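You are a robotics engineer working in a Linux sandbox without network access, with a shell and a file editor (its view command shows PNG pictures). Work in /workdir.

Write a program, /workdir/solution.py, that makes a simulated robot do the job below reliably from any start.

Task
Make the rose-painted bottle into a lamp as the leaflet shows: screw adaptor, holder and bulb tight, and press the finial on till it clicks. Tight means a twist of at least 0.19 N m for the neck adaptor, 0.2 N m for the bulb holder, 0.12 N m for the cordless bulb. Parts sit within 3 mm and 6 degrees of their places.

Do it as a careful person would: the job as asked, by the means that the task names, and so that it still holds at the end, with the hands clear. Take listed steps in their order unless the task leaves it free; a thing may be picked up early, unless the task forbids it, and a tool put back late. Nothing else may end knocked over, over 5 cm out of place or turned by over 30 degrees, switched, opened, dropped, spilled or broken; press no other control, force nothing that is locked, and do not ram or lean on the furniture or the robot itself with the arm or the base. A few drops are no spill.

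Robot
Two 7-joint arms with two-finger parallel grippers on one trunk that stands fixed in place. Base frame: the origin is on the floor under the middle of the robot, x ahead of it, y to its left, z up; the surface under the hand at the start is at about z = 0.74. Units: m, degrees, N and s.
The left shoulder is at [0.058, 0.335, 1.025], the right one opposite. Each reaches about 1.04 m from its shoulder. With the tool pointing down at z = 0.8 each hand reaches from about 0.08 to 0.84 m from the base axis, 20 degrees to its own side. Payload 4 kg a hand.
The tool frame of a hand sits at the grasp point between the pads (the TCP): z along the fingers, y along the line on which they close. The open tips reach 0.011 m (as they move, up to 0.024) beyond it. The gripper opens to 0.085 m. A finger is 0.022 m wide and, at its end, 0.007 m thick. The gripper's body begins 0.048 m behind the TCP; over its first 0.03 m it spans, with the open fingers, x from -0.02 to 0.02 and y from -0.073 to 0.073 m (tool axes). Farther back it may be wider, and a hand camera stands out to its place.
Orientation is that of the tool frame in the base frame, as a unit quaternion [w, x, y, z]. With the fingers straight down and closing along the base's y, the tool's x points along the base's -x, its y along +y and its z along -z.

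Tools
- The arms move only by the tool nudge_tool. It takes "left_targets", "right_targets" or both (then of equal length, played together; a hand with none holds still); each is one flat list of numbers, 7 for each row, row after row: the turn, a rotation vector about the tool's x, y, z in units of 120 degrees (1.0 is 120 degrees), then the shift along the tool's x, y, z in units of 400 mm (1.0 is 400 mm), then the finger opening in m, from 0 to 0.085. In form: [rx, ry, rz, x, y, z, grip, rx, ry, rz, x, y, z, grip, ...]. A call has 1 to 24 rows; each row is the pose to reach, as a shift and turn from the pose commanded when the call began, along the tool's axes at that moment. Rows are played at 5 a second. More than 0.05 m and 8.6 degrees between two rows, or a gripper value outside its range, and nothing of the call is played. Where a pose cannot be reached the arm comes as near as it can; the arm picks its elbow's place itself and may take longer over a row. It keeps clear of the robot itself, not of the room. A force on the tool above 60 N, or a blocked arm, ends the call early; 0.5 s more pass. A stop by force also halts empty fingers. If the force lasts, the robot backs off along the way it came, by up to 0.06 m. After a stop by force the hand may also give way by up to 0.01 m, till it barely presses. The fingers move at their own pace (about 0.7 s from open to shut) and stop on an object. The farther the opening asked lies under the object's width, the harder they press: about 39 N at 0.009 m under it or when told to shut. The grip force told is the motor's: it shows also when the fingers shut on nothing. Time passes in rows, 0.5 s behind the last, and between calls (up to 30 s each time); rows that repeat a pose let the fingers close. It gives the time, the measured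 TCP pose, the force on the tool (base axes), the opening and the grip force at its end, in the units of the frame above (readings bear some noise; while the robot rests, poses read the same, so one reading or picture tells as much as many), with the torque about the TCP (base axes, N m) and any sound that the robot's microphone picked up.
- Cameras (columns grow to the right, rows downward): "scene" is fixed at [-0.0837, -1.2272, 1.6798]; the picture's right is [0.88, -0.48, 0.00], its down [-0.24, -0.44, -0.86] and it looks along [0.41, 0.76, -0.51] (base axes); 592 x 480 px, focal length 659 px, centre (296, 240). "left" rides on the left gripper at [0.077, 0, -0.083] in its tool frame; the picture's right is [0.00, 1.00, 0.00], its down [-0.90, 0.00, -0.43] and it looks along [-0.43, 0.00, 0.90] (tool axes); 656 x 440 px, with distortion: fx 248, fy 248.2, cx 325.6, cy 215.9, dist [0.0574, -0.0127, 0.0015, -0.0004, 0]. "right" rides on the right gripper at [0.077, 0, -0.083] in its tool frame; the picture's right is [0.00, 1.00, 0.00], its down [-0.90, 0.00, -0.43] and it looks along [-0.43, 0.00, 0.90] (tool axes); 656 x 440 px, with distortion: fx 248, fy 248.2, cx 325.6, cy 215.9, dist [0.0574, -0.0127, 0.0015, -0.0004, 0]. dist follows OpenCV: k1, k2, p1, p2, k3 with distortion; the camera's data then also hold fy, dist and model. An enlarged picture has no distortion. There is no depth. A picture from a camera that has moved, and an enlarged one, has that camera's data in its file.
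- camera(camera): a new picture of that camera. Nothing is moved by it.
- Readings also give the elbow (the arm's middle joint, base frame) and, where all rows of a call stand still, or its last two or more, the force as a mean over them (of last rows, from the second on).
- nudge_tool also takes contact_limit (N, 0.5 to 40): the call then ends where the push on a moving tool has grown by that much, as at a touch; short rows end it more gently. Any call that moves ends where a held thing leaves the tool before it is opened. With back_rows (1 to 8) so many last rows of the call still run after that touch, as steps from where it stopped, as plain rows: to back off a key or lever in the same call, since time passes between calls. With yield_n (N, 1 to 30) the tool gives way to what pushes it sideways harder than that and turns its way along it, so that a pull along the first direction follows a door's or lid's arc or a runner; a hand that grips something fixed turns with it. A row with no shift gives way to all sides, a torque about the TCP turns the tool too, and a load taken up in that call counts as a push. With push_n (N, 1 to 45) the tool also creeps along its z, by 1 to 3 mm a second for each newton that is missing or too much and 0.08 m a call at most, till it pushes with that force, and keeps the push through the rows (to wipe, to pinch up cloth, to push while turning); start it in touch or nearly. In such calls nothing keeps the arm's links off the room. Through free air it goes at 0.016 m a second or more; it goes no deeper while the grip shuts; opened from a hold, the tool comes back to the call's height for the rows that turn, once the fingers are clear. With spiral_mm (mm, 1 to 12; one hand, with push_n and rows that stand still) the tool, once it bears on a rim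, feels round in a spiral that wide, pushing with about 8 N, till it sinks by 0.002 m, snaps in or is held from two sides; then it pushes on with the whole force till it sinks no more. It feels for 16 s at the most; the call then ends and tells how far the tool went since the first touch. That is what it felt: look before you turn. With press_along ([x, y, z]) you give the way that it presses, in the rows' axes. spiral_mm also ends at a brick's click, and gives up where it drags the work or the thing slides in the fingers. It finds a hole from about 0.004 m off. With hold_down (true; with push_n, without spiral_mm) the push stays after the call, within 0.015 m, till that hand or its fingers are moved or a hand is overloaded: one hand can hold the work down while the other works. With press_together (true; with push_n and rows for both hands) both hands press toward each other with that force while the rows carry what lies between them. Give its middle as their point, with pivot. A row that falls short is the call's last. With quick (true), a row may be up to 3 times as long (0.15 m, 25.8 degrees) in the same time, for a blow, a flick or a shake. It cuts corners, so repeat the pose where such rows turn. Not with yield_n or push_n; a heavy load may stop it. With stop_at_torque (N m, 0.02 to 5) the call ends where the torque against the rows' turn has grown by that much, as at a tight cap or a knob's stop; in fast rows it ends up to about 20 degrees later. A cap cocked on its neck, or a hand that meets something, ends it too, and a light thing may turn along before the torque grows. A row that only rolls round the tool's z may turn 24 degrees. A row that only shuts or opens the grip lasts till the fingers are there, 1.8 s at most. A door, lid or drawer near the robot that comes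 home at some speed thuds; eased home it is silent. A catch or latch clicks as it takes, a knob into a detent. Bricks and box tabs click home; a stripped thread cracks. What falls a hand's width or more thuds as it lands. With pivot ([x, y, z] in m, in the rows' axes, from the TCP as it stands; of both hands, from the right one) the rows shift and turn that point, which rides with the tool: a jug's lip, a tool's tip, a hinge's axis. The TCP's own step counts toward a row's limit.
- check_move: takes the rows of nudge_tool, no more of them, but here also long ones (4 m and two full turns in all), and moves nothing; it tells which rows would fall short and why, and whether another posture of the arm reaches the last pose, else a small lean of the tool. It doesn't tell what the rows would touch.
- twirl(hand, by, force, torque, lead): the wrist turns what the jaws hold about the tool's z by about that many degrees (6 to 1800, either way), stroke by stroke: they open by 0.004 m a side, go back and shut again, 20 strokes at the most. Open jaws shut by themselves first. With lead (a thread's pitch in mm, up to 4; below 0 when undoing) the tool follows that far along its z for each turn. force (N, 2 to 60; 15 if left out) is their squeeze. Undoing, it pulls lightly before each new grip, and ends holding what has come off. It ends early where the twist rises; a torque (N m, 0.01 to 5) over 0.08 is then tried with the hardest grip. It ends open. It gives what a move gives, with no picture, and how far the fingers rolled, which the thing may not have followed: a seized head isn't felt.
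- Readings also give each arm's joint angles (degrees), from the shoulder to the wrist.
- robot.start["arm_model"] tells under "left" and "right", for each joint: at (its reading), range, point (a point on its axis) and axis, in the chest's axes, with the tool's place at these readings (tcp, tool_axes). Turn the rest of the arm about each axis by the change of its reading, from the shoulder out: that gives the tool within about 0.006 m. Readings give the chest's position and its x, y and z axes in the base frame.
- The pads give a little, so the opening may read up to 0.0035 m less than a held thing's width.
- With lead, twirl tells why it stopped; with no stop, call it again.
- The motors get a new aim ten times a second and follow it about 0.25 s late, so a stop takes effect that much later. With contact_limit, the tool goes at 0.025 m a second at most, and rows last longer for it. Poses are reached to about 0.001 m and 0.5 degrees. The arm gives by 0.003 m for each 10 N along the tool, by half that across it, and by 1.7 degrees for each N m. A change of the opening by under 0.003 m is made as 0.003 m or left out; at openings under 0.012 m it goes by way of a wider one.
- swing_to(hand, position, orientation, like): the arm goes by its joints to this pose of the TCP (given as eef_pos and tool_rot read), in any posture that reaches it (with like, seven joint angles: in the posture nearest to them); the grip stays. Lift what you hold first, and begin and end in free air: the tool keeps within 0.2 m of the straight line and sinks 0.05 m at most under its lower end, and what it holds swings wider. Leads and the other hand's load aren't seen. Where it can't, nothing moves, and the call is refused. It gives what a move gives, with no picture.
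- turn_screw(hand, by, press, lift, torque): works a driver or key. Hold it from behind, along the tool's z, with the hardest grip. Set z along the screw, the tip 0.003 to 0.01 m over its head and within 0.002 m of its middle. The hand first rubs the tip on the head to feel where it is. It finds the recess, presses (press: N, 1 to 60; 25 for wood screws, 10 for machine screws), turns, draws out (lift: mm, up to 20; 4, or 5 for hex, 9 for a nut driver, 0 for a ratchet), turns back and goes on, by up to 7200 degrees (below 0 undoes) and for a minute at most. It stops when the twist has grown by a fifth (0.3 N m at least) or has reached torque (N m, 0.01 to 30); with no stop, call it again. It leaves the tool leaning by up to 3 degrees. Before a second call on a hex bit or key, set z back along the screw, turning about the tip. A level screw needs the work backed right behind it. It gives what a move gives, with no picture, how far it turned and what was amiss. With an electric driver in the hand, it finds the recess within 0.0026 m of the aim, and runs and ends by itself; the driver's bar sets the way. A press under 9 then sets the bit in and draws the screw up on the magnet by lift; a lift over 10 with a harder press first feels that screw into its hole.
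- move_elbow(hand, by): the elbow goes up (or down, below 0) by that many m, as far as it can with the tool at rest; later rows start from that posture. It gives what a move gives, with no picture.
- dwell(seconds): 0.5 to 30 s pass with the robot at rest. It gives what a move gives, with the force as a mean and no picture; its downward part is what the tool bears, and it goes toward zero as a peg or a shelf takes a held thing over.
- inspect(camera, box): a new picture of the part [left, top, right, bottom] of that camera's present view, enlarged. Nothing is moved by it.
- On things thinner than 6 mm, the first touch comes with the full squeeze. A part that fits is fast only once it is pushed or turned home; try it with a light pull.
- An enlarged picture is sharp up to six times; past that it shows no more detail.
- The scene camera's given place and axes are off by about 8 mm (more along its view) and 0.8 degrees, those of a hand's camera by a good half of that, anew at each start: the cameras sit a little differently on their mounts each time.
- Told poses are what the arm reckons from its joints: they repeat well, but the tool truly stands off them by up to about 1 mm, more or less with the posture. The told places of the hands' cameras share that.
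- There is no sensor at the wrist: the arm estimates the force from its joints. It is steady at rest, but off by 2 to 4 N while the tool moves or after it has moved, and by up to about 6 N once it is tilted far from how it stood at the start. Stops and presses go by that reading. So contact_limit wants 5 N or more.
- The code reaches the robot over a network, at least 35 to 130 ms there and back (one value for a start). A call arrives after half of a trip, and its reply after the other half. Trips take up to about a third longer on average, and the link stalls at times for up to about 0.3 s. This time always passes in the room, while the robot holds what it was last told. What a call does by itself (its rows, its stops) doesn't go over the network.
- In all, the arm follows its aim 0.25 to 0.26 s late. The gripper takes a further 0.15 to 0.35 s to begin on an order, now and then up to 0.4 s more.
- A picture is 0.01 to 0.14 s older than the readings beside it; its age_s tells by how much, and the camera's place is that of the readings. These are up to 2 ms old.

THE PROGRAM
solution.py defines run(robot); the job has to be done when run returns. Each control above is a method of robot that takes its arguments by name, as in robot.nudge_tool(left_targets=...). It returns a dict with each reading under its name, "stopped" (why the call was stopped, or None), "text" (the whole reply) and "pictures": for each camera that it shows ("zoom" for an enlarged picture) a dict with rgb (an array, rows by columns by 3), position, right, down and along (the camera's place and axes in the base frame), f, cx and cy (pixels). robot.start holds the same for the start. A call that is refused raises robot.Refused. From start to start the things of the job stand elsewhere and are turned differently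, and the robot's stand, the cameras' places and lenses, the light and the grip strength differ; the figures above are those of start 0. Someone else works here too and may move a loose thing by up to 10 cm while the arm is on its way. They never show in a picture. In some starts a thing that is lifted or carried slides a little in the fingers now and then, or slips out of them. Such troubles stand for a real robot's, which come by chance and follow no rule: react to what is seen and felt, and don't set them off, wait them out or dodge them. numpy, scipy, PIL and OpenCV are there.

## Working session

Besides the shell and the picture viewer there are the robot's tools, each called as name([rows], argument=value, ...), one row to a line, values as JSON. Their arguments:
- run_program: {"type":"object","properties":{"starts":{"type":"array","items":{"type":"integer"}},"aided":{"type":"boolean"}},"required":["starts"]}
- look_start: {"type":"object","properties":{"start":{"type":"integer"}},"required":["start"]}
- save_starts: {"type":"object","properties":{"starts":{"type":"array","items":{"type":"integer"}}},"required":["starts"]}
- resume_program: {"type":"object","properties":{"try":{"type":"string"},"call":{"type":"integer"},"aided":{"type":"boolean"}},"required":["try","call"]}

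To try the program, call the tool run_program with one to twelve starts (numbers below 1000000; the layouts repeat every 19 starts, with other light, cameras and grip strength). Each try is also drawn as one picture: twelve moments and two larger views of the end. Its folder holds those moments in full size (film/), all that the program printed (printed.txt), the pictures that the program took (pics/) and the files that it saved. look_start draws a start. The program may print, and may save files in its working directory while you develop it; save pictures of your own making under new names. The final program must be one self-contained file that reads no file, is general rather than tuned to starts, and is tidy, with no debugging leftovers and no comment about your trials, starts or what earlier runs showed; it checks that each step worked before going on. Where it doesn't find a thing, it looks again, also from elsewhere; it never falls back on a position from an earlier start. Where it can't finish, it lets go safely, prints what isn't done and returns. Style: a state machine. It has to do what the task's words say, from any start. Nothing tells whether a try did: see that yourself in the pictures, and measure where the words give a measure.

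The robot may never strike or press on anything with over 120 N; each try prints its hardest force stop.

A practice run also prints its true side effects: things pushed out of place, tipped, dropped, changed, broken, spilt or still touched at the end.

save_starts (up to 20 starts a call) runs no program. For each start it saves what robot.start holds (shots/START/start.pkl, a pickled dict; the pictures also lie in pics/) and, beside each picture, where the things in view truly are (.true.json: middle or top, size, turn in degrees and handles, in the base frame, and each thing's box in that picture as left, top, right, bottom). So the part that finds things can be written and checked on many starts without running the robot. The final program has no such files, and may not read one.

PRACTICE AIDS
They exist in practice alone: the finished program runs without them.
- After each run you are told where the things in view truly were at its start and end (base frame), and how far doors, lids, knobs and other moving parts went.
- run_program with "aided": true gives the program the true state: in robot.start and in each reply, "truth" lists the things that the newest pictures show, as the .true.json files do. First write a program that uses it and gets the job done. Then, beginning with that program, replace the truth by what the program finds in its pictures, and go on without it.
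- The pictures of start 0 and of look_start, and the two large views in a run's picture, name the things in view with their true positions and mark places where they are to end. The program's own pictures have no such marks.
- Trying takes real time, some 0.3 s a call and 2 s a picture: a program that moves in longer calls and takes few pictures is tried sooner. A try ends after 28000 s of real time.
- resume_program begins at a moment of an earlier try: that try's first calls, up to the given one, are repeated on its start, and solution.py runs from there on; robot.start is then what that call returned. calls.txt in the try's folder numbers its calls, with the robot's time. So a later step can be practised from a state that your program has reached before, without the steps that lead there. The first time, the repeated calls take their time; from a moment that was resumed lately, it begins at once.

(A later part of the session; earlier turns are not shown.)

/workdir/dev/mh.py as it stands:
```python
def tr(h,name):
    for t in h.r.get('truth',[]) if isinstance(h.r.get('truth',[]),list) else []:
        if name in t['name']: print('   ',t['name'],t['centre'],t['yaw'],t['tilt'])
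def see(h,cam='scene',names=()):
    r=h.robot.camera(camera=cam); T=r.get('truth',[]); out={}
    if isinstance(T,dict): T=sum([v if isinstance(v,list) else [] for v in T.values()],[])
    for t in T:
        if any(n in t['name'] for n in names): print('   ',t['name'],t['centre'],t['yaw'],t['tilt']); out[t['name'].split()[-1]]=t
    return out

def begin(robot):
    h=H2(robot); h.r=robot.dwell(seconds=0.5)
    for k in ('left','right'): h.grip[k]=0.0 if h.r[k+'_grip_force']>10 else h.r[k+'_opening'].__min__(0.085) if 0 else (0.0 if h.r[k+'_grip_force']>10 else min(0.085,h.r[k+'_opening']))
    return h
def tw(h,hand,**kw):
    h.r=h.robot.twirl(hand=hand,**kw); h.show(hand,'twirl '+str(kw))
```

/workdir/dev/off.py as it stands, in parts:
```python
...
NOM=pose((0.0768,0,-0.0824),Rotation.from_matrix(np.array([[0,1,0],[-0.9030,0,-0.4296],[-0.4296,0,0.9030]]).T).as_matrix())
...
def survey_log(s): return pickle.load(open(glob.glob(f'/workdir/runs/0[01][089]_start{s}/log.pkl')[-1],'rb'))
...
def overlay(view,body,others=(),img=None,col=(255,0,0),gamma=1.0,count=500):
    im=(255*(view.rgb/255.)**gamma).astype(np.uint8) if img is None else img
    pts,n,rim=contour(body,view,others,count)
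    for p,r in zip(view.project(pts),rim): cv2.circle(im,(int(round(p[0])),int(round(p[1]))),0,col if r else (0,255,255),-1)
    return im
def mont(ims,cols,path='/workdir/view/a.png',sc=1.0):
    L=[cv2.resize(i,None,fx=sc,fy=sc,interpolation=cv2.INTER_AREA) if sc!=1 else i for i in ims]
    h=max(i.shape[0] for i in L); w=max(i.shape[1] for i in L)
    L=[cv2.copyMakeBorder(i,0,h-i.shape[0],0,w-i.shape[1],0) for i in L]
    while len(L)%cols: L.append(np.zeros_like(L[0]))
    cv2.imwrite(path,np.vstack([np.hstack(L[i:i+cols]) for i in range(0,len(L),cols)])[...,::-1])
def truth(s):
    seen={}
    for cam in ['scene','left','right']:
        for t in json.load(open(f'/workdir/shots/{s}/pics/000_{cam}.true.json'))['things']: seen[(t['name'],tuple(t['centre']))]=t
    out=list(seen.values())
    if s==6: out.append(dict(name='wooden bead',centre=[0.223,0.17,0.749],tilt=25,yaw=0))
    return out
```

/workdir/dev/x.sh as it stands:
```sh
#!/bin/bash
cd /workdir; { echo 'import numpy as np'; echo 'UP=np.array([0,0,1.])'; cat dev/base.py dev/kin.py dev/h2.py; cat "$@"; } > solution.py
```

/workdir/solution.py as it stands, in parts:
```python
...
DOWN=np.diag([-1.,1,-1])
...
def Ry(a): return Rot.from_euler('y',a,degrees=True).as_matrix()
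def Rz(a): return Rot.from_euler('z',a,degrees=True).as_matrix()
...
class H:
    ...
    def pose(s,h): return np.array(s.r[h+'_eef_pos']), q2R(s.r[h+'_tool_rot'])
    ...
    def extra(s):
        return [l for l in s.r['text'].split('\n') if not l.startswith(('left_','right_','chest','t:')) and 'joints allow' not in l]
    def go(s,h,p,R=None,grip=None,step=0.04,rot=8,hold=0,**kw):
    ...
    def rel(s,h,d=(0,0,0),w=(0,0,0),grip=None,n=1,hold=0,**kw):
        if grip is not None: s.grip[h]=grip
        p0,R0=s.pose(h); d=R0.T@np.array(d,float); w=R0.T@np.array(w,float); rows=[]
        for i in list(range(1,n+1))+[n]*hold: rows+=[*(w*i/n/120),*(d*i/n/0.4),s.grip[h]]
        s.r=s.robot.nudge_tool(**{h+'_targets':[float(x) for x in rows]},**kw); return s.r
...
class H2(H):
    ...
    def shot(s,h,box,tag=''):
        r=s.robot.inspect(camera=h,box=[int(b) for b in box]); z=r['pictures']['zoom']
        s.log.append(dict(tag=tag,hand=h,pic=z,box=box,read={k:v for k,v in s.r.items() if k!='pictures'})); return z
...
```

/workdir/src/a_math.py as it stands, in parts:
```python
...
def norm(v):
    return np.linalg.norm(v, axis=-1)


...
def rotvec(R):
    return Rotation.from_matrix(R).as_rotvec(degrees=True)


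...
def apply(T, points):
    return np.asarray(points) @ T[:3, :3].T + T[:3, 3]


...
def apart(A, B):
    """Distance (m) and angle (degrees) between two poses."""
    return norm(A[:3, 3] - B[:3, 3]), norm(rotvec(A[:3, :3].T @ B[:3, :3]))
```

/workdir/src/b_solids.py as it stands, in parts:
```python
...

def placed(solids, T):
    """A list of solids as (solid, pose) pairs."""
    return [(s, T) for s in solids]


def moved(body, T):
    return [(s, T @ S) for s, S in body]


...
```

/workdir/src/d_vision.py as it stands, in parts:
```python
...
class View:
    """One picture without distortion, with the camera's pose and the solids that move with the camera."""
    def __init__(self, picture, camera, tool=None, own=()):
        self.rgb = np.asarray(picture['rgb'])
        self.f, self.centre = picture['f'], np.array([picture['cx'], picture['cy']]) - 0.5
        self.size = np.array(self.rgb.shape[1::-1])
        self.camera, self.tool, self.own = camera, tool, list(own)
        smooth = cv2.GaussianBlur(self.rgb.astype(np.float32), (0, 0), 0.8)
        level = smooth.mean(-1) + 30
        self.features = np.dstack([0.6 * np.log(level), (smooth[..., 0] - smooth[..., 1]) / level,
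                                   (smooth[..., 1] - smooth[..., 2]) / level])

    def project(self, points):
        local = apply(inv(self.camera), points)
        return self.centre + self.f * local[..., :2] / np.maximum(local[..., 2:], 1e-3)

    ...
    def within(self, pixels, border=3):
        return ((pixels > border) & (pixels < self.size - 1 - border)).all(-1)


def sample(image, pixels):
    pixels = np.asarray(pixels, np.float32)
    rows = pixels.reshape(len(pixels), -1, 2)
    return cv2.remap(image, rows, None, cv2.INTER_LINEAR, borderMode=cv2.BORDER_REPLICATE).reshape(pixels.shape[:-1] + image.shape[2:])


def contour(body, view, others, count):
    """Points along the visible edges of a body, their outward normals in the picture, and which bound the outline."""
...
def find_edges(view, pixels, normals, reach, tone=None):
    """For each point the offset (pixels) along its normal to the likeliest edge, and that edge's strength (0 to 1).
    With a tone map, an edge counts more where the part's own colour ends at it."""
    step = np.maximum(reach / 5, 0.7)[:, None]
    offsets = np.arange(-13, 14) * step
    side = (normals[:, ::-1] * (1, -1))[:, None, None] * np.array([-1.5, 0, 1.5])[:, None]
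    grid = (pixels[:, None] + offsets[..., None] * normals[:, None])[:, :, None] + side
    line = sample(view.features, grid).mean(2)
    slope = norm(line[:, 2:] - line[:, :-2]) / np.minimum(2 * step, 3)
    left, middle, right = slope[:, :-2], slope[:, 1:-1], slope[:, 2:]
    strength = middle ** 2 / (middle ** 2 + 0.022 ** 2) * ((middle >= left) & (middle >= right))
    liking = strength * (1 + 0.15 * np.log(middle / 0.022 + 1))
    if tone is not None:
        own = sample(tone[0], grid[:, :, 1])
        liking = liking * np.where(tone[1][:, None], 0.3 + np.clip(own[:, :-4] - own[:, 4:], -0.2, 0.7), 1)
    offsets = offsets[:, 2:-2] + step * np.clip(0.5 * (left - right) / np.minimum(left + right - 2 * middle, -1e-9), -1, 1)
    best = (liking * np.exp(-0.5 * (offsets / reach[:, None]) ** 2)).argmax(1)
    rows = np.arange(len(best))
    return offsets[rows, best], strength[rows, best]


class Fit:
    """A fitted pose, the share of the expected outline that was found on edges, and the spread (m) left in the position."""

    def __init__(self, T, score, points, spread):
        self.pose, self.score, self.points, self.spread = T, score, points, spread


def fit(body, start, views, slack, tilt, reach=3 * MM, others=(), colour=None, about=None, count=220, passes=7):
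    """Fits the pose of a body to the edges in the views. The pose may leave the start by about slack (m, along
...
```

```bash
cd /workdir && head -c 1600 runs/016_start0/printed.txt
```

```text
open t 192.8 p [0.5855, 0.0455, 0.933] F [0.0, 3.4, 0.0] M [-0.53, 0.08, 0.06] o 0.0504 g 0.0 q [23.9, 57.6, -38.2, 41.9, 30.9, 88.0, -111.9] stop None []
[-0.03, -0.03, 0.15]
90 every row is in reach
120 every row is in reach
150 every row is in reach
180 every row is in reach
deepest t 196.2 p [0.5854, 0.0463, 0.9293] F [0.2, 0.1, -1.0] M [0.0, 0.17, 0.18] o 0.0504 g 0.0 q [22.2, 59.6, -47.5, 42.6, 40.0, 89.4, -45.5] stop stopped in row 5 (right hand): the force on the tool changed by as much as was asked; the commanded pose now lies on the row's line, as far along as the tool got ["stopped in row 5 (right hand): the force on the tool changed by as much as was asked; the commanded pose now lies on the row's line, as far along as the tool got"]
up t 197.0 p [0.5855, 0.0463, 0.9313] F [0.6, 0.7, -2.6] M [-0.14, 0.26, 0.13] o 0.0504 g 0.1 q [22.3, 59.6, -47.5, 42.3, 40.0, 89.7, -45.4] stop None []
grip cap t 199.0 p [0.5856, 0.0462, 0.9316] F [0.5, 0.4, -2.3] M [-0.14, 0.23, 0.13] o 0.0349 g 39.2 q [22.3, 59.5, -47.5, 42.2, 40.0, 89.7, -45.4] stop None []
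[-0.05, 0.05, 0.19]
0 0.67 -0.26 -51.0 0.0349 [] 1 0.61 -0.21 -57.5 0.0346 []     neck adaptor [0.585, 0.046, 0.938] -107.0 0
2 0.4 -0.22 -64.1 0.0349 [] 3 0.32 -0.01 -70.9 0.0349 []     neck adaptor [0.584, 0.046, 0.938] -106.0 0
4 0.43 0.03 -77.5 0.0346 [] 5 0.44 -0.09 -83.6 0.0349 []     neck adaptor [0.584, 0.046, 0.938] -107.0 0
6 0.46 0.04 -90.8 0.0349 [] 7 0.51 -0.14 -97.2 0.0349 []     neck adaptor [0.585, 0.045, 0.938] -107.0 0
8 0.56 -0.11 -103.6 0.0349 [] 9 0.39 0.01 -110.2 0.0349 []     neck adaptor [0.585, 0.04
```

```bash
cd /workdir
tail -2 runs/016_start0/calls.txt; cat >> dev/mh.py <<'EOF'
def things(h,cam='scene'):
    return h.robot.camera(camera=cam).get('truth',[])
def near(h,name,p,cam='scene',say=True):
    T=[t for t in things(h,cam) if name in t['name']]
    t=min(T,key=lambda t:np.linalg.norm(np.array(t['centre'])-p))
    if say: print('   ',t['name'],t['centre'],t['yaw'],t['tilt'])
    return np.array(t['centre'])
def short(h,k,tag):
    r=h.r; print(tag,r['t'],r[k+'_eef_pos'],'F',r[k+'_ft_force'],'Mz',r[k+'_moment'][2],'o',r[k+'_opening'],[e[:60] for e in h.extra()])
def pick(h,k,p,R,w):
    p=np.array(p); c,_=h.pose(k)
    h.go(k,[c[0],c[1],max(c[2],1.0)]); h.go(k,[p[0],p[1],max(c[2],1.0)],R,grip=w); h.go(k,p-0.04*R[:,2],R); h.go(k,p,R,step=0.02)
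    h.rel(k,grip=0.0,hold=3); short(h,k,'pick')
def over(h,k,name,target,z,R,off=(0,0,0),cam=None):
    c,_=h.pose(k); h.go(k,[c[0],c[1],z+0.02]); h.go(k,np.array([target[0],target[1],z+0.02])+off,R); h.go(k,np.array([target[0],target[1],z])+off,R)
    for i in range(2):
        d=target-near(h,name,h.pose(k)[0],cam or k); d[2]=0
        if np.abs(d).max()<0.0005: break
        h.rel(k,d)
EOF
cat > dev/m6.py <<'EOF'
def run(robot):
    h=begin(robot); L,R='left','right'
    h.rel(R,grip=0.05,hold=2); h.rel(R,(0,0,0.09),n=3); h.go(R,[0.45,-0.15,1.05],Rz(-90)@DOWN)
    h.rel(L,grip=0.085,hold=2); h.rel(L,-0.08*h.pose(L)[1][:,2],n=3); h.go(L,[0.42,0.25,1.05],Rz(90)@DOWN)
    rod=near(h,'adaptor',np.zeros(3))
    for name,k,p,w,yaw in (('dish',R,[0.45,-0.186,0.7735],0.06,-90),('bead',R,[0.451,0.053,0.7745],0.045,-90),('bead',R,[0.67,-0.251,0.7745],0.045,-90),('bead',L,[0.427,0.355,0.768],0.045,90)):
        if p[0]==0.67: yaw=0
        Rg=Rz(yaw)@DOWN
        if p[0]==0.67: Rg=Ry(25)@DOWN; p=np.array([0.67,-0.251,0.756])-0.016*Rg[:,2]
        if k==L: h.go(R,[0.4,-0.3,1.1]); Rg=DOWN
        pick(h,k,p,Rg,w)
        over(h,k,name,rod,1.01,Rg)
        h.shot(k,[236,180,416,340])
        h.rel(k,(0,0,-0.075),n=20,contact_limit=6); short(h,k,'down')
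        if h.pose(k)[0][2]>0.99:
            h.rel(k,n=3,push_n=8,spiral_mm=3,press_along=[float(x) for x in -Rg[2]]); short(h,k,'spiral')
            h.rel(k,(0,0,-0.065),n=20,contact_limit=6); short(h,k,'down')
        h.rel(k,grip=w,hold=2); near(h,name,h.pose(k)[0],k); h.rel(k,(0,0,0.09),n=3)
    h.shot(L,[216,150,436,380])
EOF
dev/x.sh dev/mh.py dev/m6.py
```

```text
117 222.7 s camera
118 222.8 s camera
```

resume_program(try="016_start0", call=117, aided=true)

```text
start 0: the program crashed; ended at 246 s after 18 calls; force stops 0; side effects: none; picture: runs/017_start0/film.png
truly, at the start (base frame, m): lamp foot middle [0.585, 0.045, 0.763], turned -90.0 degrees; lamp bottle middle [0.716, 0.084, 0.824], turned 62.0 degrees; brass dish middle [0.45, -0.186, 0.753], turned 21.0 degrees; wooden bead middle [0.451, 0.053, 0.755], turned 43.0 degrees; wooden bead middle [0.67, -0.251, 0.755], turned -93.0 degrees; wooden bead middle [0.428, 0.355, 0.751], turned -107.0 degrees; shade base middle [0.573, 0.235, 0.758], turned -90.0 degrees; shade panel middle [0.531, -0.265, 0.796], turned -90.0 degrees; shade panel middle [0.567, -0.265, 0.796], turned -90.0 degrees; shade panel middle [0.603, -0.265, 0.796], turned -90.0 degrees; shade panel middle [0.639, -0.265, 0.796], turned -90.0 degrees; shade roof middle [0.615, 0.35, 0.769], turned -90.0 degrees; neck adaptor middle [0.455, -0.079, 0.756], turned -92.0 degrees; bulb holder middle [0.727, -0.157, 0.766], turned 51.0 degrees; cordless bulb middle [0.543, -0.157, 0.762], turned -142.0 degrees; finial middle [0.425, 0.3, 0.754], turned 179.0 degrees
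truly, at the end (base frame, m): lamp foot middle [0.585, 0.045, 0.763], turned -90.0 degrees; lamp bottle middle [0.585, 0.046, 0.836], turned 45.0 degrees; brass dish middle [0.45, -0.186, 0.753], turned 21.0 degrees; wooden bead middle [0.451, 0.053, 0.755], turned 43.0 degrees; wooden bead middle [0.67, -0.251, 0.755], turned -93.0 degrees; wooden bead middle [0.427, 0.355, 0.751], turned -108.0 degrees; shade base middle [0.573, 0.235, 0.758], turned -90.0 degrees; shade panel middle [0.531, -0.265, 0.796], turned -90.0 degrees; shade panel middle [0.567, -0.265, 0.796], turned -90.0 degrees; shade panel middle [0.603, -0.265, 0.796], turned -90.0 degrees; shade panel middle [0.639, -0.265, 0.796], turned -90.0 degrees; shade roof middle [0.615, 0.35, 0.769], turned -90.0 degrees; neck adaptor middle [0.585, 0.046, 0.938], turned -106.0 degrees; bulb holder middle [0.727, -0.157, 0.766], turned 51.0 degrees; cordless bulb middle [0.543, -0.157, 0.762], turned -142.0 degrees; finial middle [0.422, 0.305, 0.75], turned 129.0 degrees
    neck adaptor [0.585, 0.046, 0.938] -106.0 0
pick 243.0 [0.5105, -0.0653, 1.0195] F [-0.2, 2.3, 1.7] Mz 0.12 o 0.0 []
    brass dish [0.45, -0.186, 0.753] 21.0 0
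Traceback (most recent call last):
  File "solution.py", line 208, in run
    over(h,k,name,rod,1.01,Rg)
    ~~~~^^^^^^^^^^^^^^^^^^^^^^
  File "solution.py", line 196, in over
    h.rel(k,d)
    ~~~~~^^^^^
  File "solution.py", line 38, in rel
    s.r=s.robot.nudge_tool(**{h+'_targets':[float(x) for x in rows]},**kw); return s.r
        ~~~~~~~~~~~~~~~~~~^^^^^^^^^^^^^^^^^^^^^^^^^^^^^^^^^^^^^^^^^^^^^^^^
Refused: row 1 steps farther than a row can; nothing moved
```

```bash
cd /workdir && tail -19 runs/017_start0/calls.txt | tr '\n' ';'; ls runs/017_start0
```

```text
116 222.7 s nudge_tool;117 222.7 s camera;118 223.8 s dwell;119 226.1 s nudge_tool;120 227.2 s nudge_tool;121 231.0 s nudge_tool;122 232.9 s nudge_tool;123 234.1 s nudge_tool;124 237.4 s nudge_tool;125 237.4 s camera;126 238.2 s nudge_tool;127 239.4 s nudge_tool;128 240.2 s nudge_tool;129 240.9 s nudge_tool;130 243.0 s nudge_tool;131 243.9 s nudge_tool;132 244.7 s nudge_tool;133 245.4 s nudge_tool;134 245.5 s camera;calls.txt
film
film.png
pics
printed.txt
solution.py
```

View /workdir/runs/017_start0/film.png

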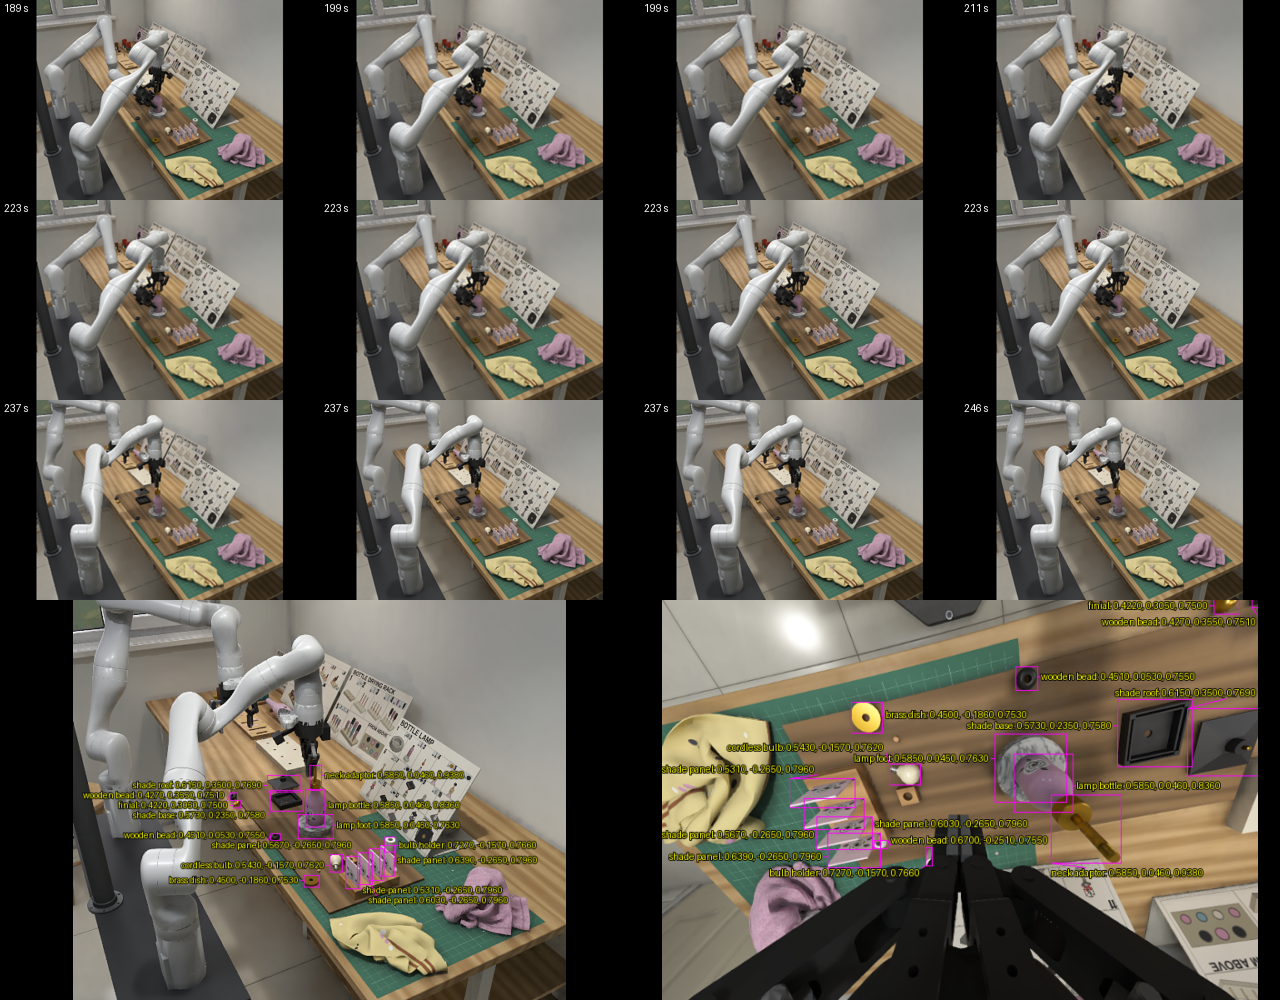

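```bash
cd /workdir && cat > dev/t1.py <<'EOF'
exec(open('/workdir/dev/off.py').read())
names=set()
for s in range(19):
    T=truth(s); names|={t['name'] for t in T}
    P=[t for t in T if 'panel' in t['name']]; c=np.mean([t['centre'] for t in P],0)
    o=[(t['name'][5:],t['centre'],t['yaw'],t['size'] if s==0 else '') for t in T if t['name'] in('lamp board','lamp leaflet','lamp foot')]
    print(s,len(P),c.round(3),P[0]['yaw'],o)
print(names)
EOF
python dev/t1.py; python - <<'EOF'
import pickle
s=pickle.load(open('/workdir/shots/0/start.pkl','rb')); print(s['arm_model']['left'])
EOF
```

```text
0 4 [ 0.585 -0.265  0.796] -90.0 [('foot', [0.585, 0.045, 0.763], -90.0, [0.11, 0.11, 0.028])]
1 4 [ 0.485 -0.365  0.796] -90.0 [('foot', [0.436, -0.058, 0.763], 81.0, '')]
2 4 [ 0.485 -0.215  0.796] -90.0 [('foot', [0.375, 0.054, 0.763], 88.0, '')]
3 4 [ 0.485 -0.265  0.796] -90.0 [('foot', [0.485, 0.045, 0.763], -90.0, '')]
4 4 [ 0.489 -0.265  0.796] -90.0 [('foot', [0.528, 0.041, 0.763], -32.0, '')]
5 4 [ 0.416 -0.271  0.796] -91.0 [('foot', [0.331, 0.035, 0.763], -41.0, '')]
6 4 [ 0.385 -0.265  0.796] -90.0 [('foot', [0.385, 0.045, 0.763], -90.0, '')]
7 4 [ 0.386 -0.266  0.796] -90.0 [('foot', [0.384, 0.044, 0.763], -90.0, '')]
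8 4 [ 0.635 -0.315  0.796] -90.0 [('foot', [0.591, -0.026, 0.763], -107.0, '')]
9 4 [ 0.535 -0.265  0.796] -90.0 [('foot', [0.63, 0.034, 0.763], 77.0, '')]
10 4 [ 0.485 -0.265  0.796] -90.0 [('foot', [0.458, 0.015, 0.763], -4.0, '')]
11 4 [ 0.435 -0.215  0.796] -90.0 [('foot', [0.487, 0.094, 0.763], 116.0, '')]
12 4 [ 0.435 -0.415  0.796] -90.0 [('foot', [0.468, -0.128, 0.763], -73.0, '')]
13 4 [ 0.585 -0.265  0.796] -90.0 [('foot', [0.545, 0.048, 0.763], 36.0, '')]
14 4 [ 0.435 -0.365  0.796] -90.0 [('foot', [0.336, -0.052, 0.763], 104.0, '')]
15 4 [ 0.385 -0.215  0.796] -90.0 [('foot', [0.267, 0.068, 0.763], -61.0, '')]
16 4 [ 0.485 -0.265  0.796] -90.0 [('foot', [0.412, 0.032, 0.763], -36.0, '')]
17 4 [ 0.435 -0.365  0.796] -90.0 [('foot', [0.435, -0.055, 0.763], -90.0, '')]
18 4 [ 0.485 -0.265  0.796] -90.0 [('foot', [0.391, 0.04, 0.763], 150.0, '')]
{'neck adaptor', 'shade roof', 'drying rack', 'wooden bead', 'cordless bulb', 'lamp bottle', 'lamp foot', 'finial', 'shade base', 'shade panel', 'brass dish', 'bulb holder'}
{'at': [-27.35, 30.61, -65.0, 82.78, 27.8, 83.84, 142.63], 'range': [[-175.0, 175.0], [-126.0, 126.0], [-175.0, 175.0], [2.0, 145.0], [-175.0, 175.0], [-117.0, 117.0], [-175.0, 175.0]], 'point': [[0.06, 0.33, -0.1284], [0.0575, 0.3348, 0.0], [0.1498, 0.3896, 0.1811], [0.2417, 0.4342, 0.3651], [0.4033, 0.3037, 0.3461], [0.4869, 0.2396, 0.3349], [0.4873, 0.2397, 0.1675]], 'axis': [[0.0, 0.0, -1.0], [-0.4594, 0.8882, 0.0], [0.4523, 0.2339, 0.8607], [0.4987, 0.7337, -0.4615], [0.7904, -0.6035, -0.1053], [0.6071, 0.7947, 0.0026], [0.0032, 0.0009, -1.0]], 'slides': [False, False, False, False, False, False, False], 'tcp': [0.4878, 0.2398, 0.0254], 'tool_axes': [[-1.0, 0.0002, -0.0032], [0.0002, 1.0, 0.0009], [0.0032, 0.0009, -1.0]]}
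```

```bash
cd /workdir && cat > dev/t2.py <<'EOF'
exec(open('/workdir/dev/off.py').read())
log=pickle.load(open('runs/006_start0/log.pkl','rb'))
G=[l for l in log if l['tag'] in('grip','fing')]
for l in G: print(l['tag'],l['hand'],l['box'],l['read'][l['hand']+'_opening'],l['pic']['f'],l['pic']['rgb'].shape)
G=[l for l in G if l['hand']=='right']
mont([(255*(l['pic']['rgb']/255.)**0.6).astype(np.uint8) for l in G][:6],3,sc=0.9)
EOF
python dev/t2.py
```

```text
Traceback (most recent call last):
  File "/workdir/dev/t2.py", line 4, in <module>
    for l in G: print(l['tag'],l['hand'],l['box'],l['read'][l['hand']+'_opening'],l['pic']['f'],l['pic']['rgb'].shape)
                                                  ~~~~~~~~~^^^^^^^^^^^^^^^^^^^^^^
KeyError: 'scene_opening'
```

View /workdir/view/a.png

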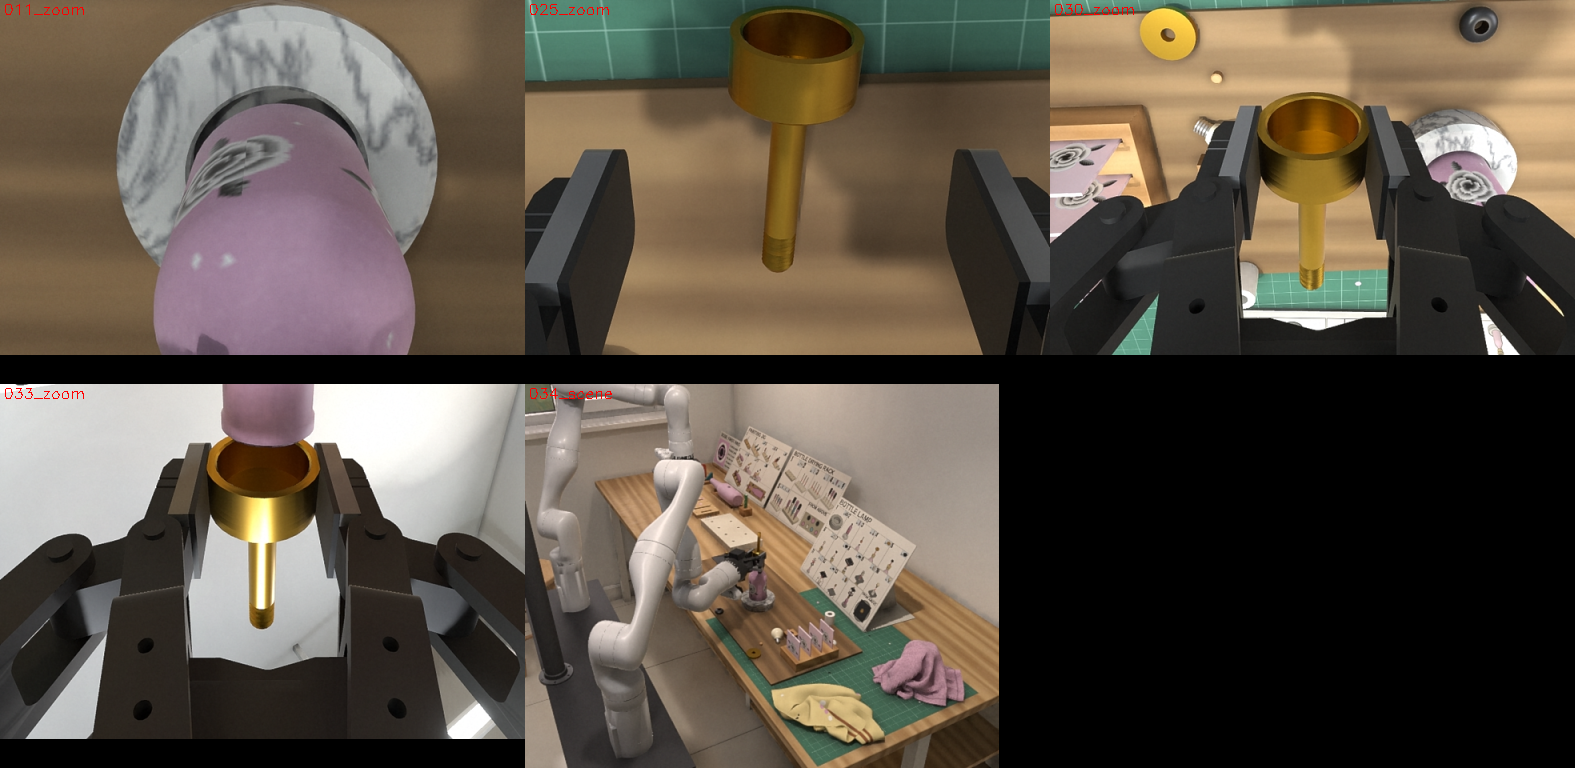

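```bash
cd /workdir && sed -i "s/if l\['tag'\] in('grip','fing')\]/if l['tag'] in('grip','fing') and l['hand']!='scene']/" dev/t2.py && python dev/t2.py && python - <<'EOF'
exec(open('/workdir/dev/off.py').read())
ims=[]
for s in (1,5,9,14):
    for l in survey_log(s):
        if l['tag']=='fing' and l['hand']=='right': ims.append((255*(l['pic']['rgb']/255.)**0.6).astype(np.uint8)); print(l['read']['right_opening'])
mont(ims,2,'/workdir/view/b.png')
EOF
```

```text
fing right [130, 200, 520, 440] 0.0853 429.4 (444, 656, 3)
fing right [130, 200, 520, 440] 0.0853 429.4 (444, 656, 3)
fing right [130, 200, 520, 440] 0.04 429.4 (444, 656, 3)
fing right [130, 200, 520, 440] 0.0 429.4 (444, 656, 3)
0.0851
0.0852
0.0852
0.0853
```

View /workdir/view/b.png

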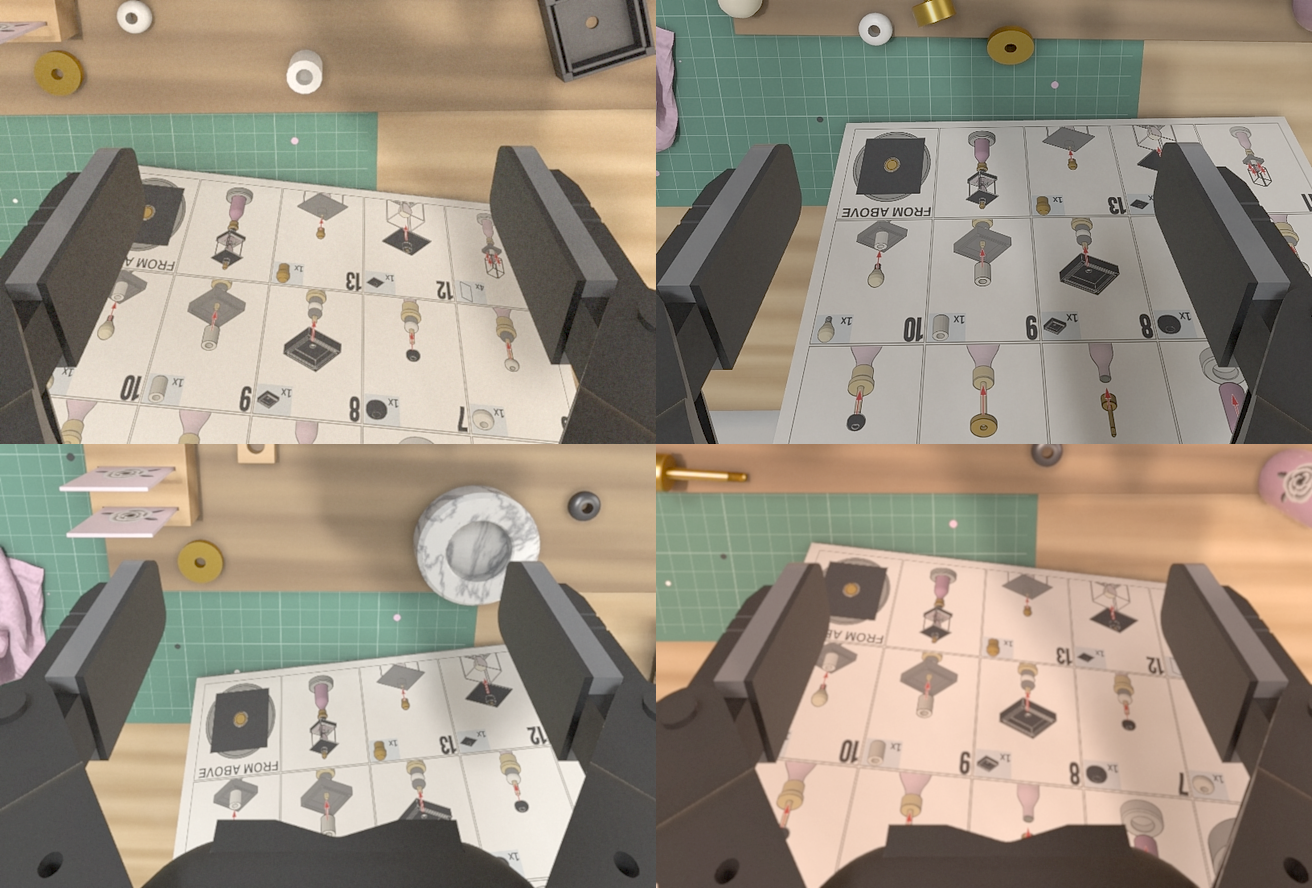

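```bash
cd /workdir && cat > dev/t3.py <<'EOF'
exec(open('/workdir/dev/off.py').read())
ims=[]
for s,hand in ((9,'right'),(0,'right')):
    for l in survey_log(s):
        if l['tag'] in('fingL','fingR') and l['hand']==hand: ims.append((255*(l['pic']['rgb']/255.)**0.55).astype(np.uint8)); print(l['pic']['rgb'].shape,l['pic']['f'])
log=pickle.load(open('runs/006_start0/log.pkl','rb'))
G=[l for l in log if l['tag']=='fing' and l['hand']=='right']
ims+=[(255*(l['pic']['rgb']/255.)**0.55).astype(np.uint8) for l in G[2:]]
mont(ims,3)
EOF
python dev/t3.py
```

```text
(444, 656, 3) 866.1
(444, 656, 3) 865.6
(444, 656, 3) 866.1
(444, 656, 3) 865.6
```

View /workdir/view/a.png

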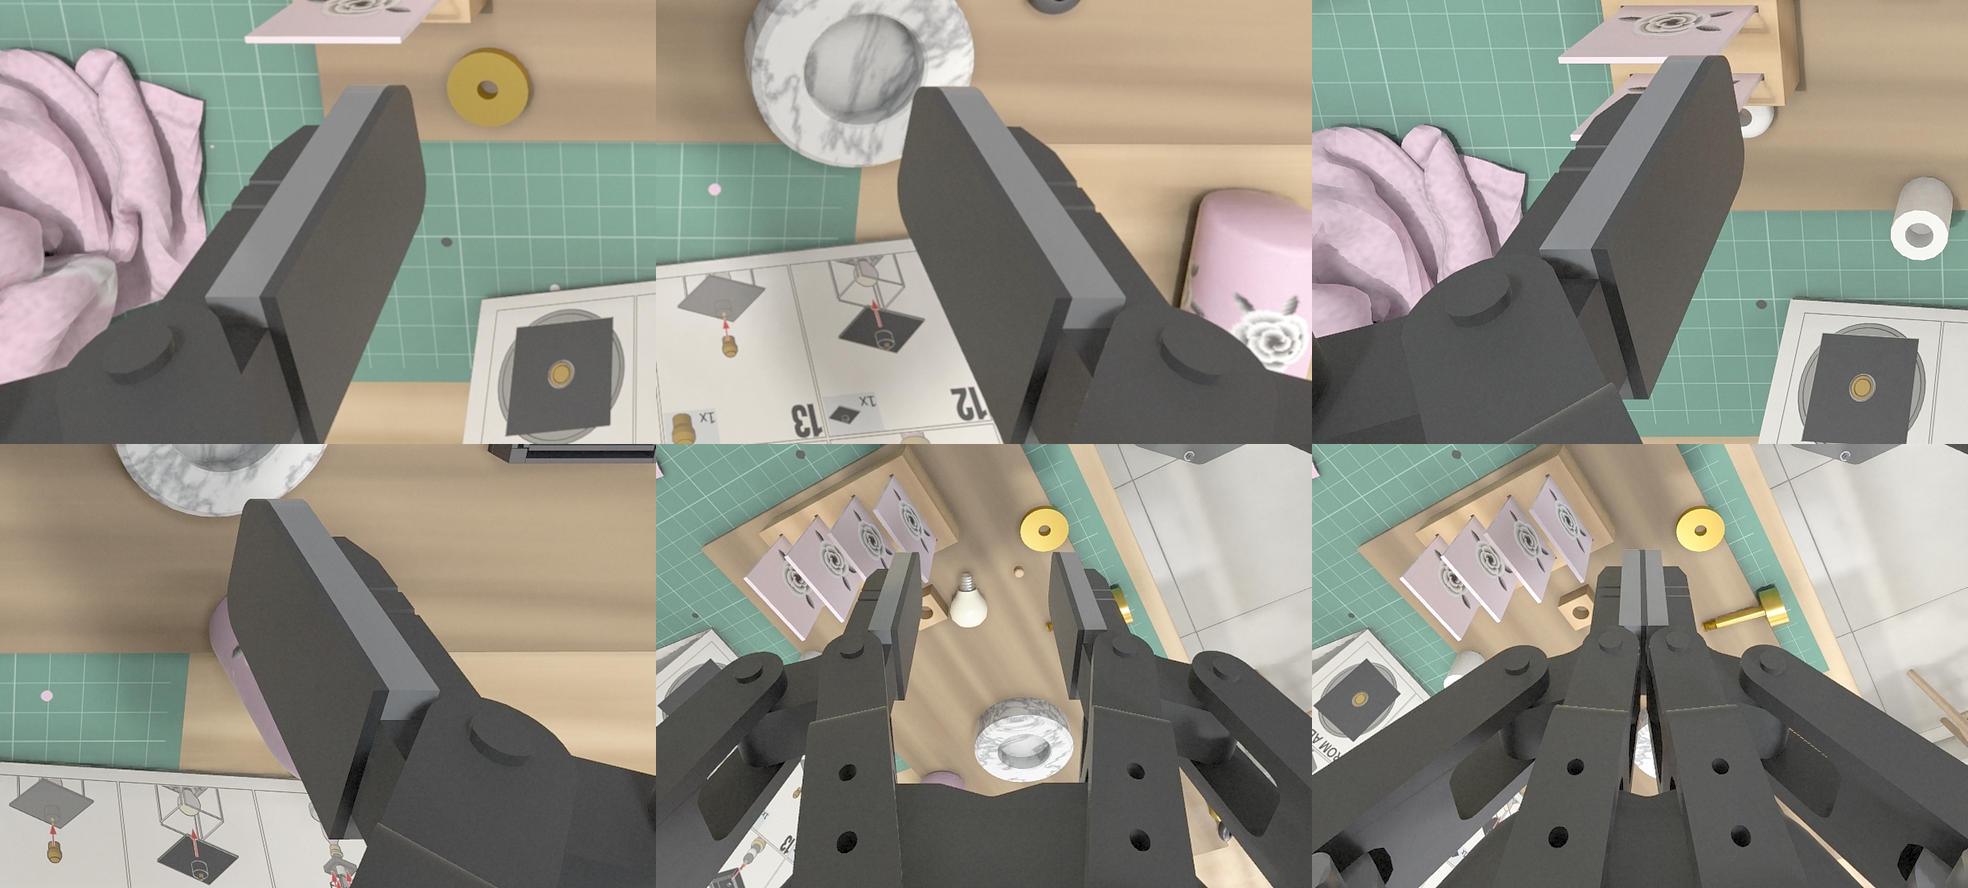

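```bash
cd /workdir && cat >> src/b_solids.py <<'EOF'
EOF
python - <<'EOF'
s=open('/workdir/src/b_solids.py').read()
s=s.replace('''def placed(solids, T):''','''class Wire:
    """Straight edges (pairs of ends, mm) that are always in view and hide nothing."""

    def __init__(self, segments):
        self.ends = np.array(segments, float) * MM

    def hides(self, points, eye):
        return np.zeros(len(points), bool)

    def edges(self, eye):
        a, b = self.ends[:, 0], self.ends[:, 1]
        return a, b, np.cross(b - a, eye - a), np.ones(len(a), bool)


def placed(solids, T):''')
open('/workdir/src/b_solids.py','w').write(s)
s=open('/workdir/src/d_vision.py').read()
s=s.replace('''class Fit:''','''def edge_support(view, pixels, normals, blur):
    """How strongly the picture has an edge across each normal near each pixel (0 to 1), to within blur pixels."""
    level = max(0, int(np.log2(max(blur, 1))))
    if level not in view.slopes:
        small = cv2.resize(view.features, None, fx=0.5 ** level, fy=0.5 ** level, interpolation=cv2.INTER_AREA)
        gx, gy = (cv2.Sobel(small, cv2.CV_32F, *d) / 8 for d in ((1, 0), (0, 1)))
        tensor = np.dstack([(gx * gx).sum(-1), (gx * gy).sum(-1), (gy * gy).sum(-1)])
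        view.slopes[level] = tensor / (tensor[..., :1] + tensor[..., 2:] + 0.03 ** 2)
    xx, xy, yy = np.moveaxis(sample(view.slopes[level], (pixels + 0.5) * 0.5 ** level - 0.5), -1, 0)
    u, v = normals[..., 0], normals[..., 1]
    return np.maximum((xx - yy) * (u * u - v * v) + 4 * xy * u * v, 0) * view.within(pixels)


def grid(reach, step):
    """Shifts (n, 3) within the reach along each axis, a step apart."""
    axes = [np.arange(-np.floor(r / s), np.floor(r / s) + 1) * s for r, s in zip(np.broadcast_to(reach, 3), np.broadcast_to(step, 3))]
    return np.stack(np.meshgrid(*axes), -1).reshape(-1, 3)


def scan(body, start, view, shifts, blur, others=(), count=70):
    """The support of a body's edges in a view for each shift of its pose; blur is the shifts' spacing (m)."""
    points, normals, _ = contour(moved(body, start), view, others, count)
    if len(points) < 8:
        return np.zeros(len(shifts))
    scale = view.f / apply(inv(view.camera), points)[:, 2].mean()
    return edge_support(view, view.project(points + shifts[:, None]), normals, blur * scale).mean(-1)


class Fit:''')
s=s.replace("        self.camera, self.tool, self.own = camera, tool, list(own)\n","        self.camera, self.tool, self.own, self.slopes = camera, tool, list(own), {}\n")
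s=s.replace("    grid = (pixels[:, None]","    spots = (pixels[:, None]").replace("sample(view.features, grid)","sample(view.features, spots)").replace("sample(tone[0], grid[:, :, 1])","sample(tone[0], spots[:, :, 1])")
open('/workdir/src/d_vision.py','w').write(s)
EOF
cat > dev/c1.py <<'EOF'
exec(open('/workdir/dev/off.py').read())
def tipz(w): return 0.011+np.sqrt(0.0575**2-(0.037-(0.085-w)/2)**2)-0.044
def padwire(w,P):
    t=tipz(w)/MM; h=w/2/MM; S=[]
    for s in (1,-1):
        S+=[[(-11,s*h,t-35),(-11,s*h,t-7)],[(-5,s*h,t),(5,s*h,t)],
            [(11,s*(h+P[0]),t-35),(11,s*(h+P[0]),t-6)],[(11,s*(h+P[1]),t-35),(11,s*(h+P[1]),t-6)],
            [(11,s*(h+2),t-P[2]),(11,s*(h+6.5),t-P[2])],[(10.3,s*(h+1.5),t-P[3]),(10.3,s*(h+6.5),t-P[3])],
            [(-10,s*h,t-P[4]),(9,s*h,t-P[4])]]
    return [(Wire(S),np.eye(4))]
def cal(pics,P,verbose=False):
    pic,w=pics[0]
    v=View(pic,NOM); body=padwire(w,P)
    sh=grid((.016,.016,.012),(.001,.001,.003))@NOM[:3,:3].T
    sc=scan(body,np.eye(4),v,sh,0.001)
    f=fit(body,pose(sh[sc.argmax()]),[View(p,NOM) for p,_ in pics],0.01,0.6,reach=1.5*MM,count=300)
    return f,v,body,sc.max()
if __name__=='__main__':
    P=[1.3,7.5,37.5,2.5,37.5]
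    X=[];ims=[];R=[]
    t0=time.time()
    for s in range(19):
        L=survey_log(s)
        for hand in('right','left'):
            pics=[(l['pic'],l['read'][hand+'_opening']) for tag in('fing',) for l in L if l['tag']==tag and l['hand']==hand]
            f,v,body,m=cal(pics,P)
            F=inv(NOM)@inv(f.pose)@NOM
            x=np.r_[np.radians(rotvec(F[:3,:3]))*1e3,F[:3,3]*1e3]; X.append(x)
            print(s,hand,round(m,2),round(f.score,2),x.round(1))
            if s in(0,9,14): ims.append(overlay(v,moved(body,f.pose),gamma=0.6))
            r=[]
            for seg in body[0][0].ends:
                pts,n,_=contour([(Wire([seg/MM]),f.pose)],v,[],30)
                if len(pts)<2: r.append(np.nan); continue
                o,st=find_edges(v,v.project(pts),n,np.full(len(pts),2.5)); r.append(np.median(o))
            R.append(r)
    print(time.time()-t0); print(np.mean(X,0),np.std(X,0)); print(np.nanmedian(R,0).reshape(2,-1).round(2)); print(np.nanstd(R,0).reshape(2,-1).round(2))
    mont(ims,3)
EOF
python dev/c1.py
```

```text
0 right 0.78 0.74 [-3.3  7.   0.3 -1.3  4.6 -6.3]
0 left 0.75 0.75 [-2.  -3.6  1.4 -3.7  0.8 -0.9]
1 right 0.74 0.73 [ 5.1  0.4  5.   2.9 -3.8  2.4]
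1 left 0.6 0.77 [ 1.3  0.9  4.  -0.1 -0.5 14. ]
2 right 0.78 0.62 [0.1 1.6 4.2 2.  1.4 3.2]
2 left 0.77 0.62 [ 5.4 -3.3 -5.8  4.2 -2.5  0.2]
3 right 0.76 0.76 [-0.7  1.8 -5.1  1.1 -8.  -4.6]
3 left 0.77 0.74 [-3.  -2.1  0.2  3.9  1.1  4.3]
4 right 0.8 0.73 [-3.1  0.7 11.4  0.3 -1.9 -5.9]
4 left 0.81 0.73 [ 1.   1.3  2.3  2.  -3.  -2.8]
5 right 0.71 0.62 [-0.7  1.1  2.   1.6 -3.9  6.5]
5 left 0.8 0.73 [-0.2 -0.8  3.6  0.2  3.  -0.1]
6 right 0.76 0.72 [-2.6  0.4 -2.6 -2.5  1.5  2.2]
6 left 0.78 0.73 [-1.6 -1.2 -6.4 -4.9 -1.9 -9.4]
7 right 0.74 0.74 [-0.3 -4.2 -8.4  1.8  1.   4.6]
7 left 0.75 0.74 [-4.5  5.5  1.5  4.3  0.7  1.8]
8 right 0.83 0.73 [-1.8  5.1  2.5 -2.6 -1.5 -1.9]
8 left 0.79 0.74 [ -3.1   0.    5.1  -1.   -7.  -11.3]
9 right 0.83 0.72 [ 1.4  1.9 -1.6 -1.2  1.8 -2. ]
9 left 0.79 0.74 [-4.1  1.1  0.7  0.1  4.2  7. ]
10 right 0.77 0.62 [-1.7 -3.  -0.6  1.3  3.2  1. ]
10 left 0.8 0.74 [-1.7 -1.  -8.4  4.6  1.2 -3.4]
11 right 0.75 0.72 [ -0.7   6.    0.2  -1.1  -1.4 -11.7]
11 left 0.77 0.76 [-1.1 -1.2 -4.  -4.3  2.2 -6.1]
12 right 0.82 0.75 [ -2.8  -2.3  -3.9   5.4  -1.2 -11.1]
12 left 0.75 0.76 [-1.9  1.9  3.7 -4.6 -0.1  6.7]
13 right 0.82 0.73 [-0.2 -4.6 -4.7  7.4  1.1 -2.1]
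13 left 0.81 0.74 [ -0.5  -0.1   5.3   2.3   2.2 -11.4]
14 right 0.82 0.69 [-1.8 -0.1 -1.2 -2.8  0.7 -2.6]
14 left 0.76 0.74 [-4.3 -0.8 -5.6  1.3  4.8 -5. ]
15 right 0.79 0.74 [-2.4  0.5 -7.7  3.1  0.3  3.4]
15 left 0.78 0.75 [-3.2  4.3  5.4 -1.  -2.5  5.9]
16 right 0.74 0.75 [ 0.   3.1  1.6  2.6 -6.2 -3.7]
16 left 0.76 0.61 [-0.6  2.5  0.3  1.5  4.7  2.5]
17 right 0.77 0.73 [-3.4  2.1  2.   0.8 -3.7  2.8]
17 left 0.77 0.72 [ -0.9  -1.3 -10.6   3.2  -0.6  -8.3]
18 right 0.76 0.71 [-3.8  0.5 -3.3 -0.9 -1.9 -1.3]
18 left 0.83 0.73 [-3.6 -1.7 -2.1 -0.5  3.4  4. ]
3.909318685531616
[-1.3455  0.4829 -0.5028  0.6598 -0.2115 -1.0326] [2.1852 2.7186 4.7047 2.8448 3.1262 5.9018]
[[-0.02  0.26  0.07 -4.29  0.49  0.84 -0.13]
 [-0.01 -0.29 -0.05  4.09 -0.51 -0.55  0.16]]
[[0.14 1.13 0.14 0.79 0.47 1.61 0.4 ]
 [0.18 1.05 0.11 1.05 0.69 1.45 0.59]]
```

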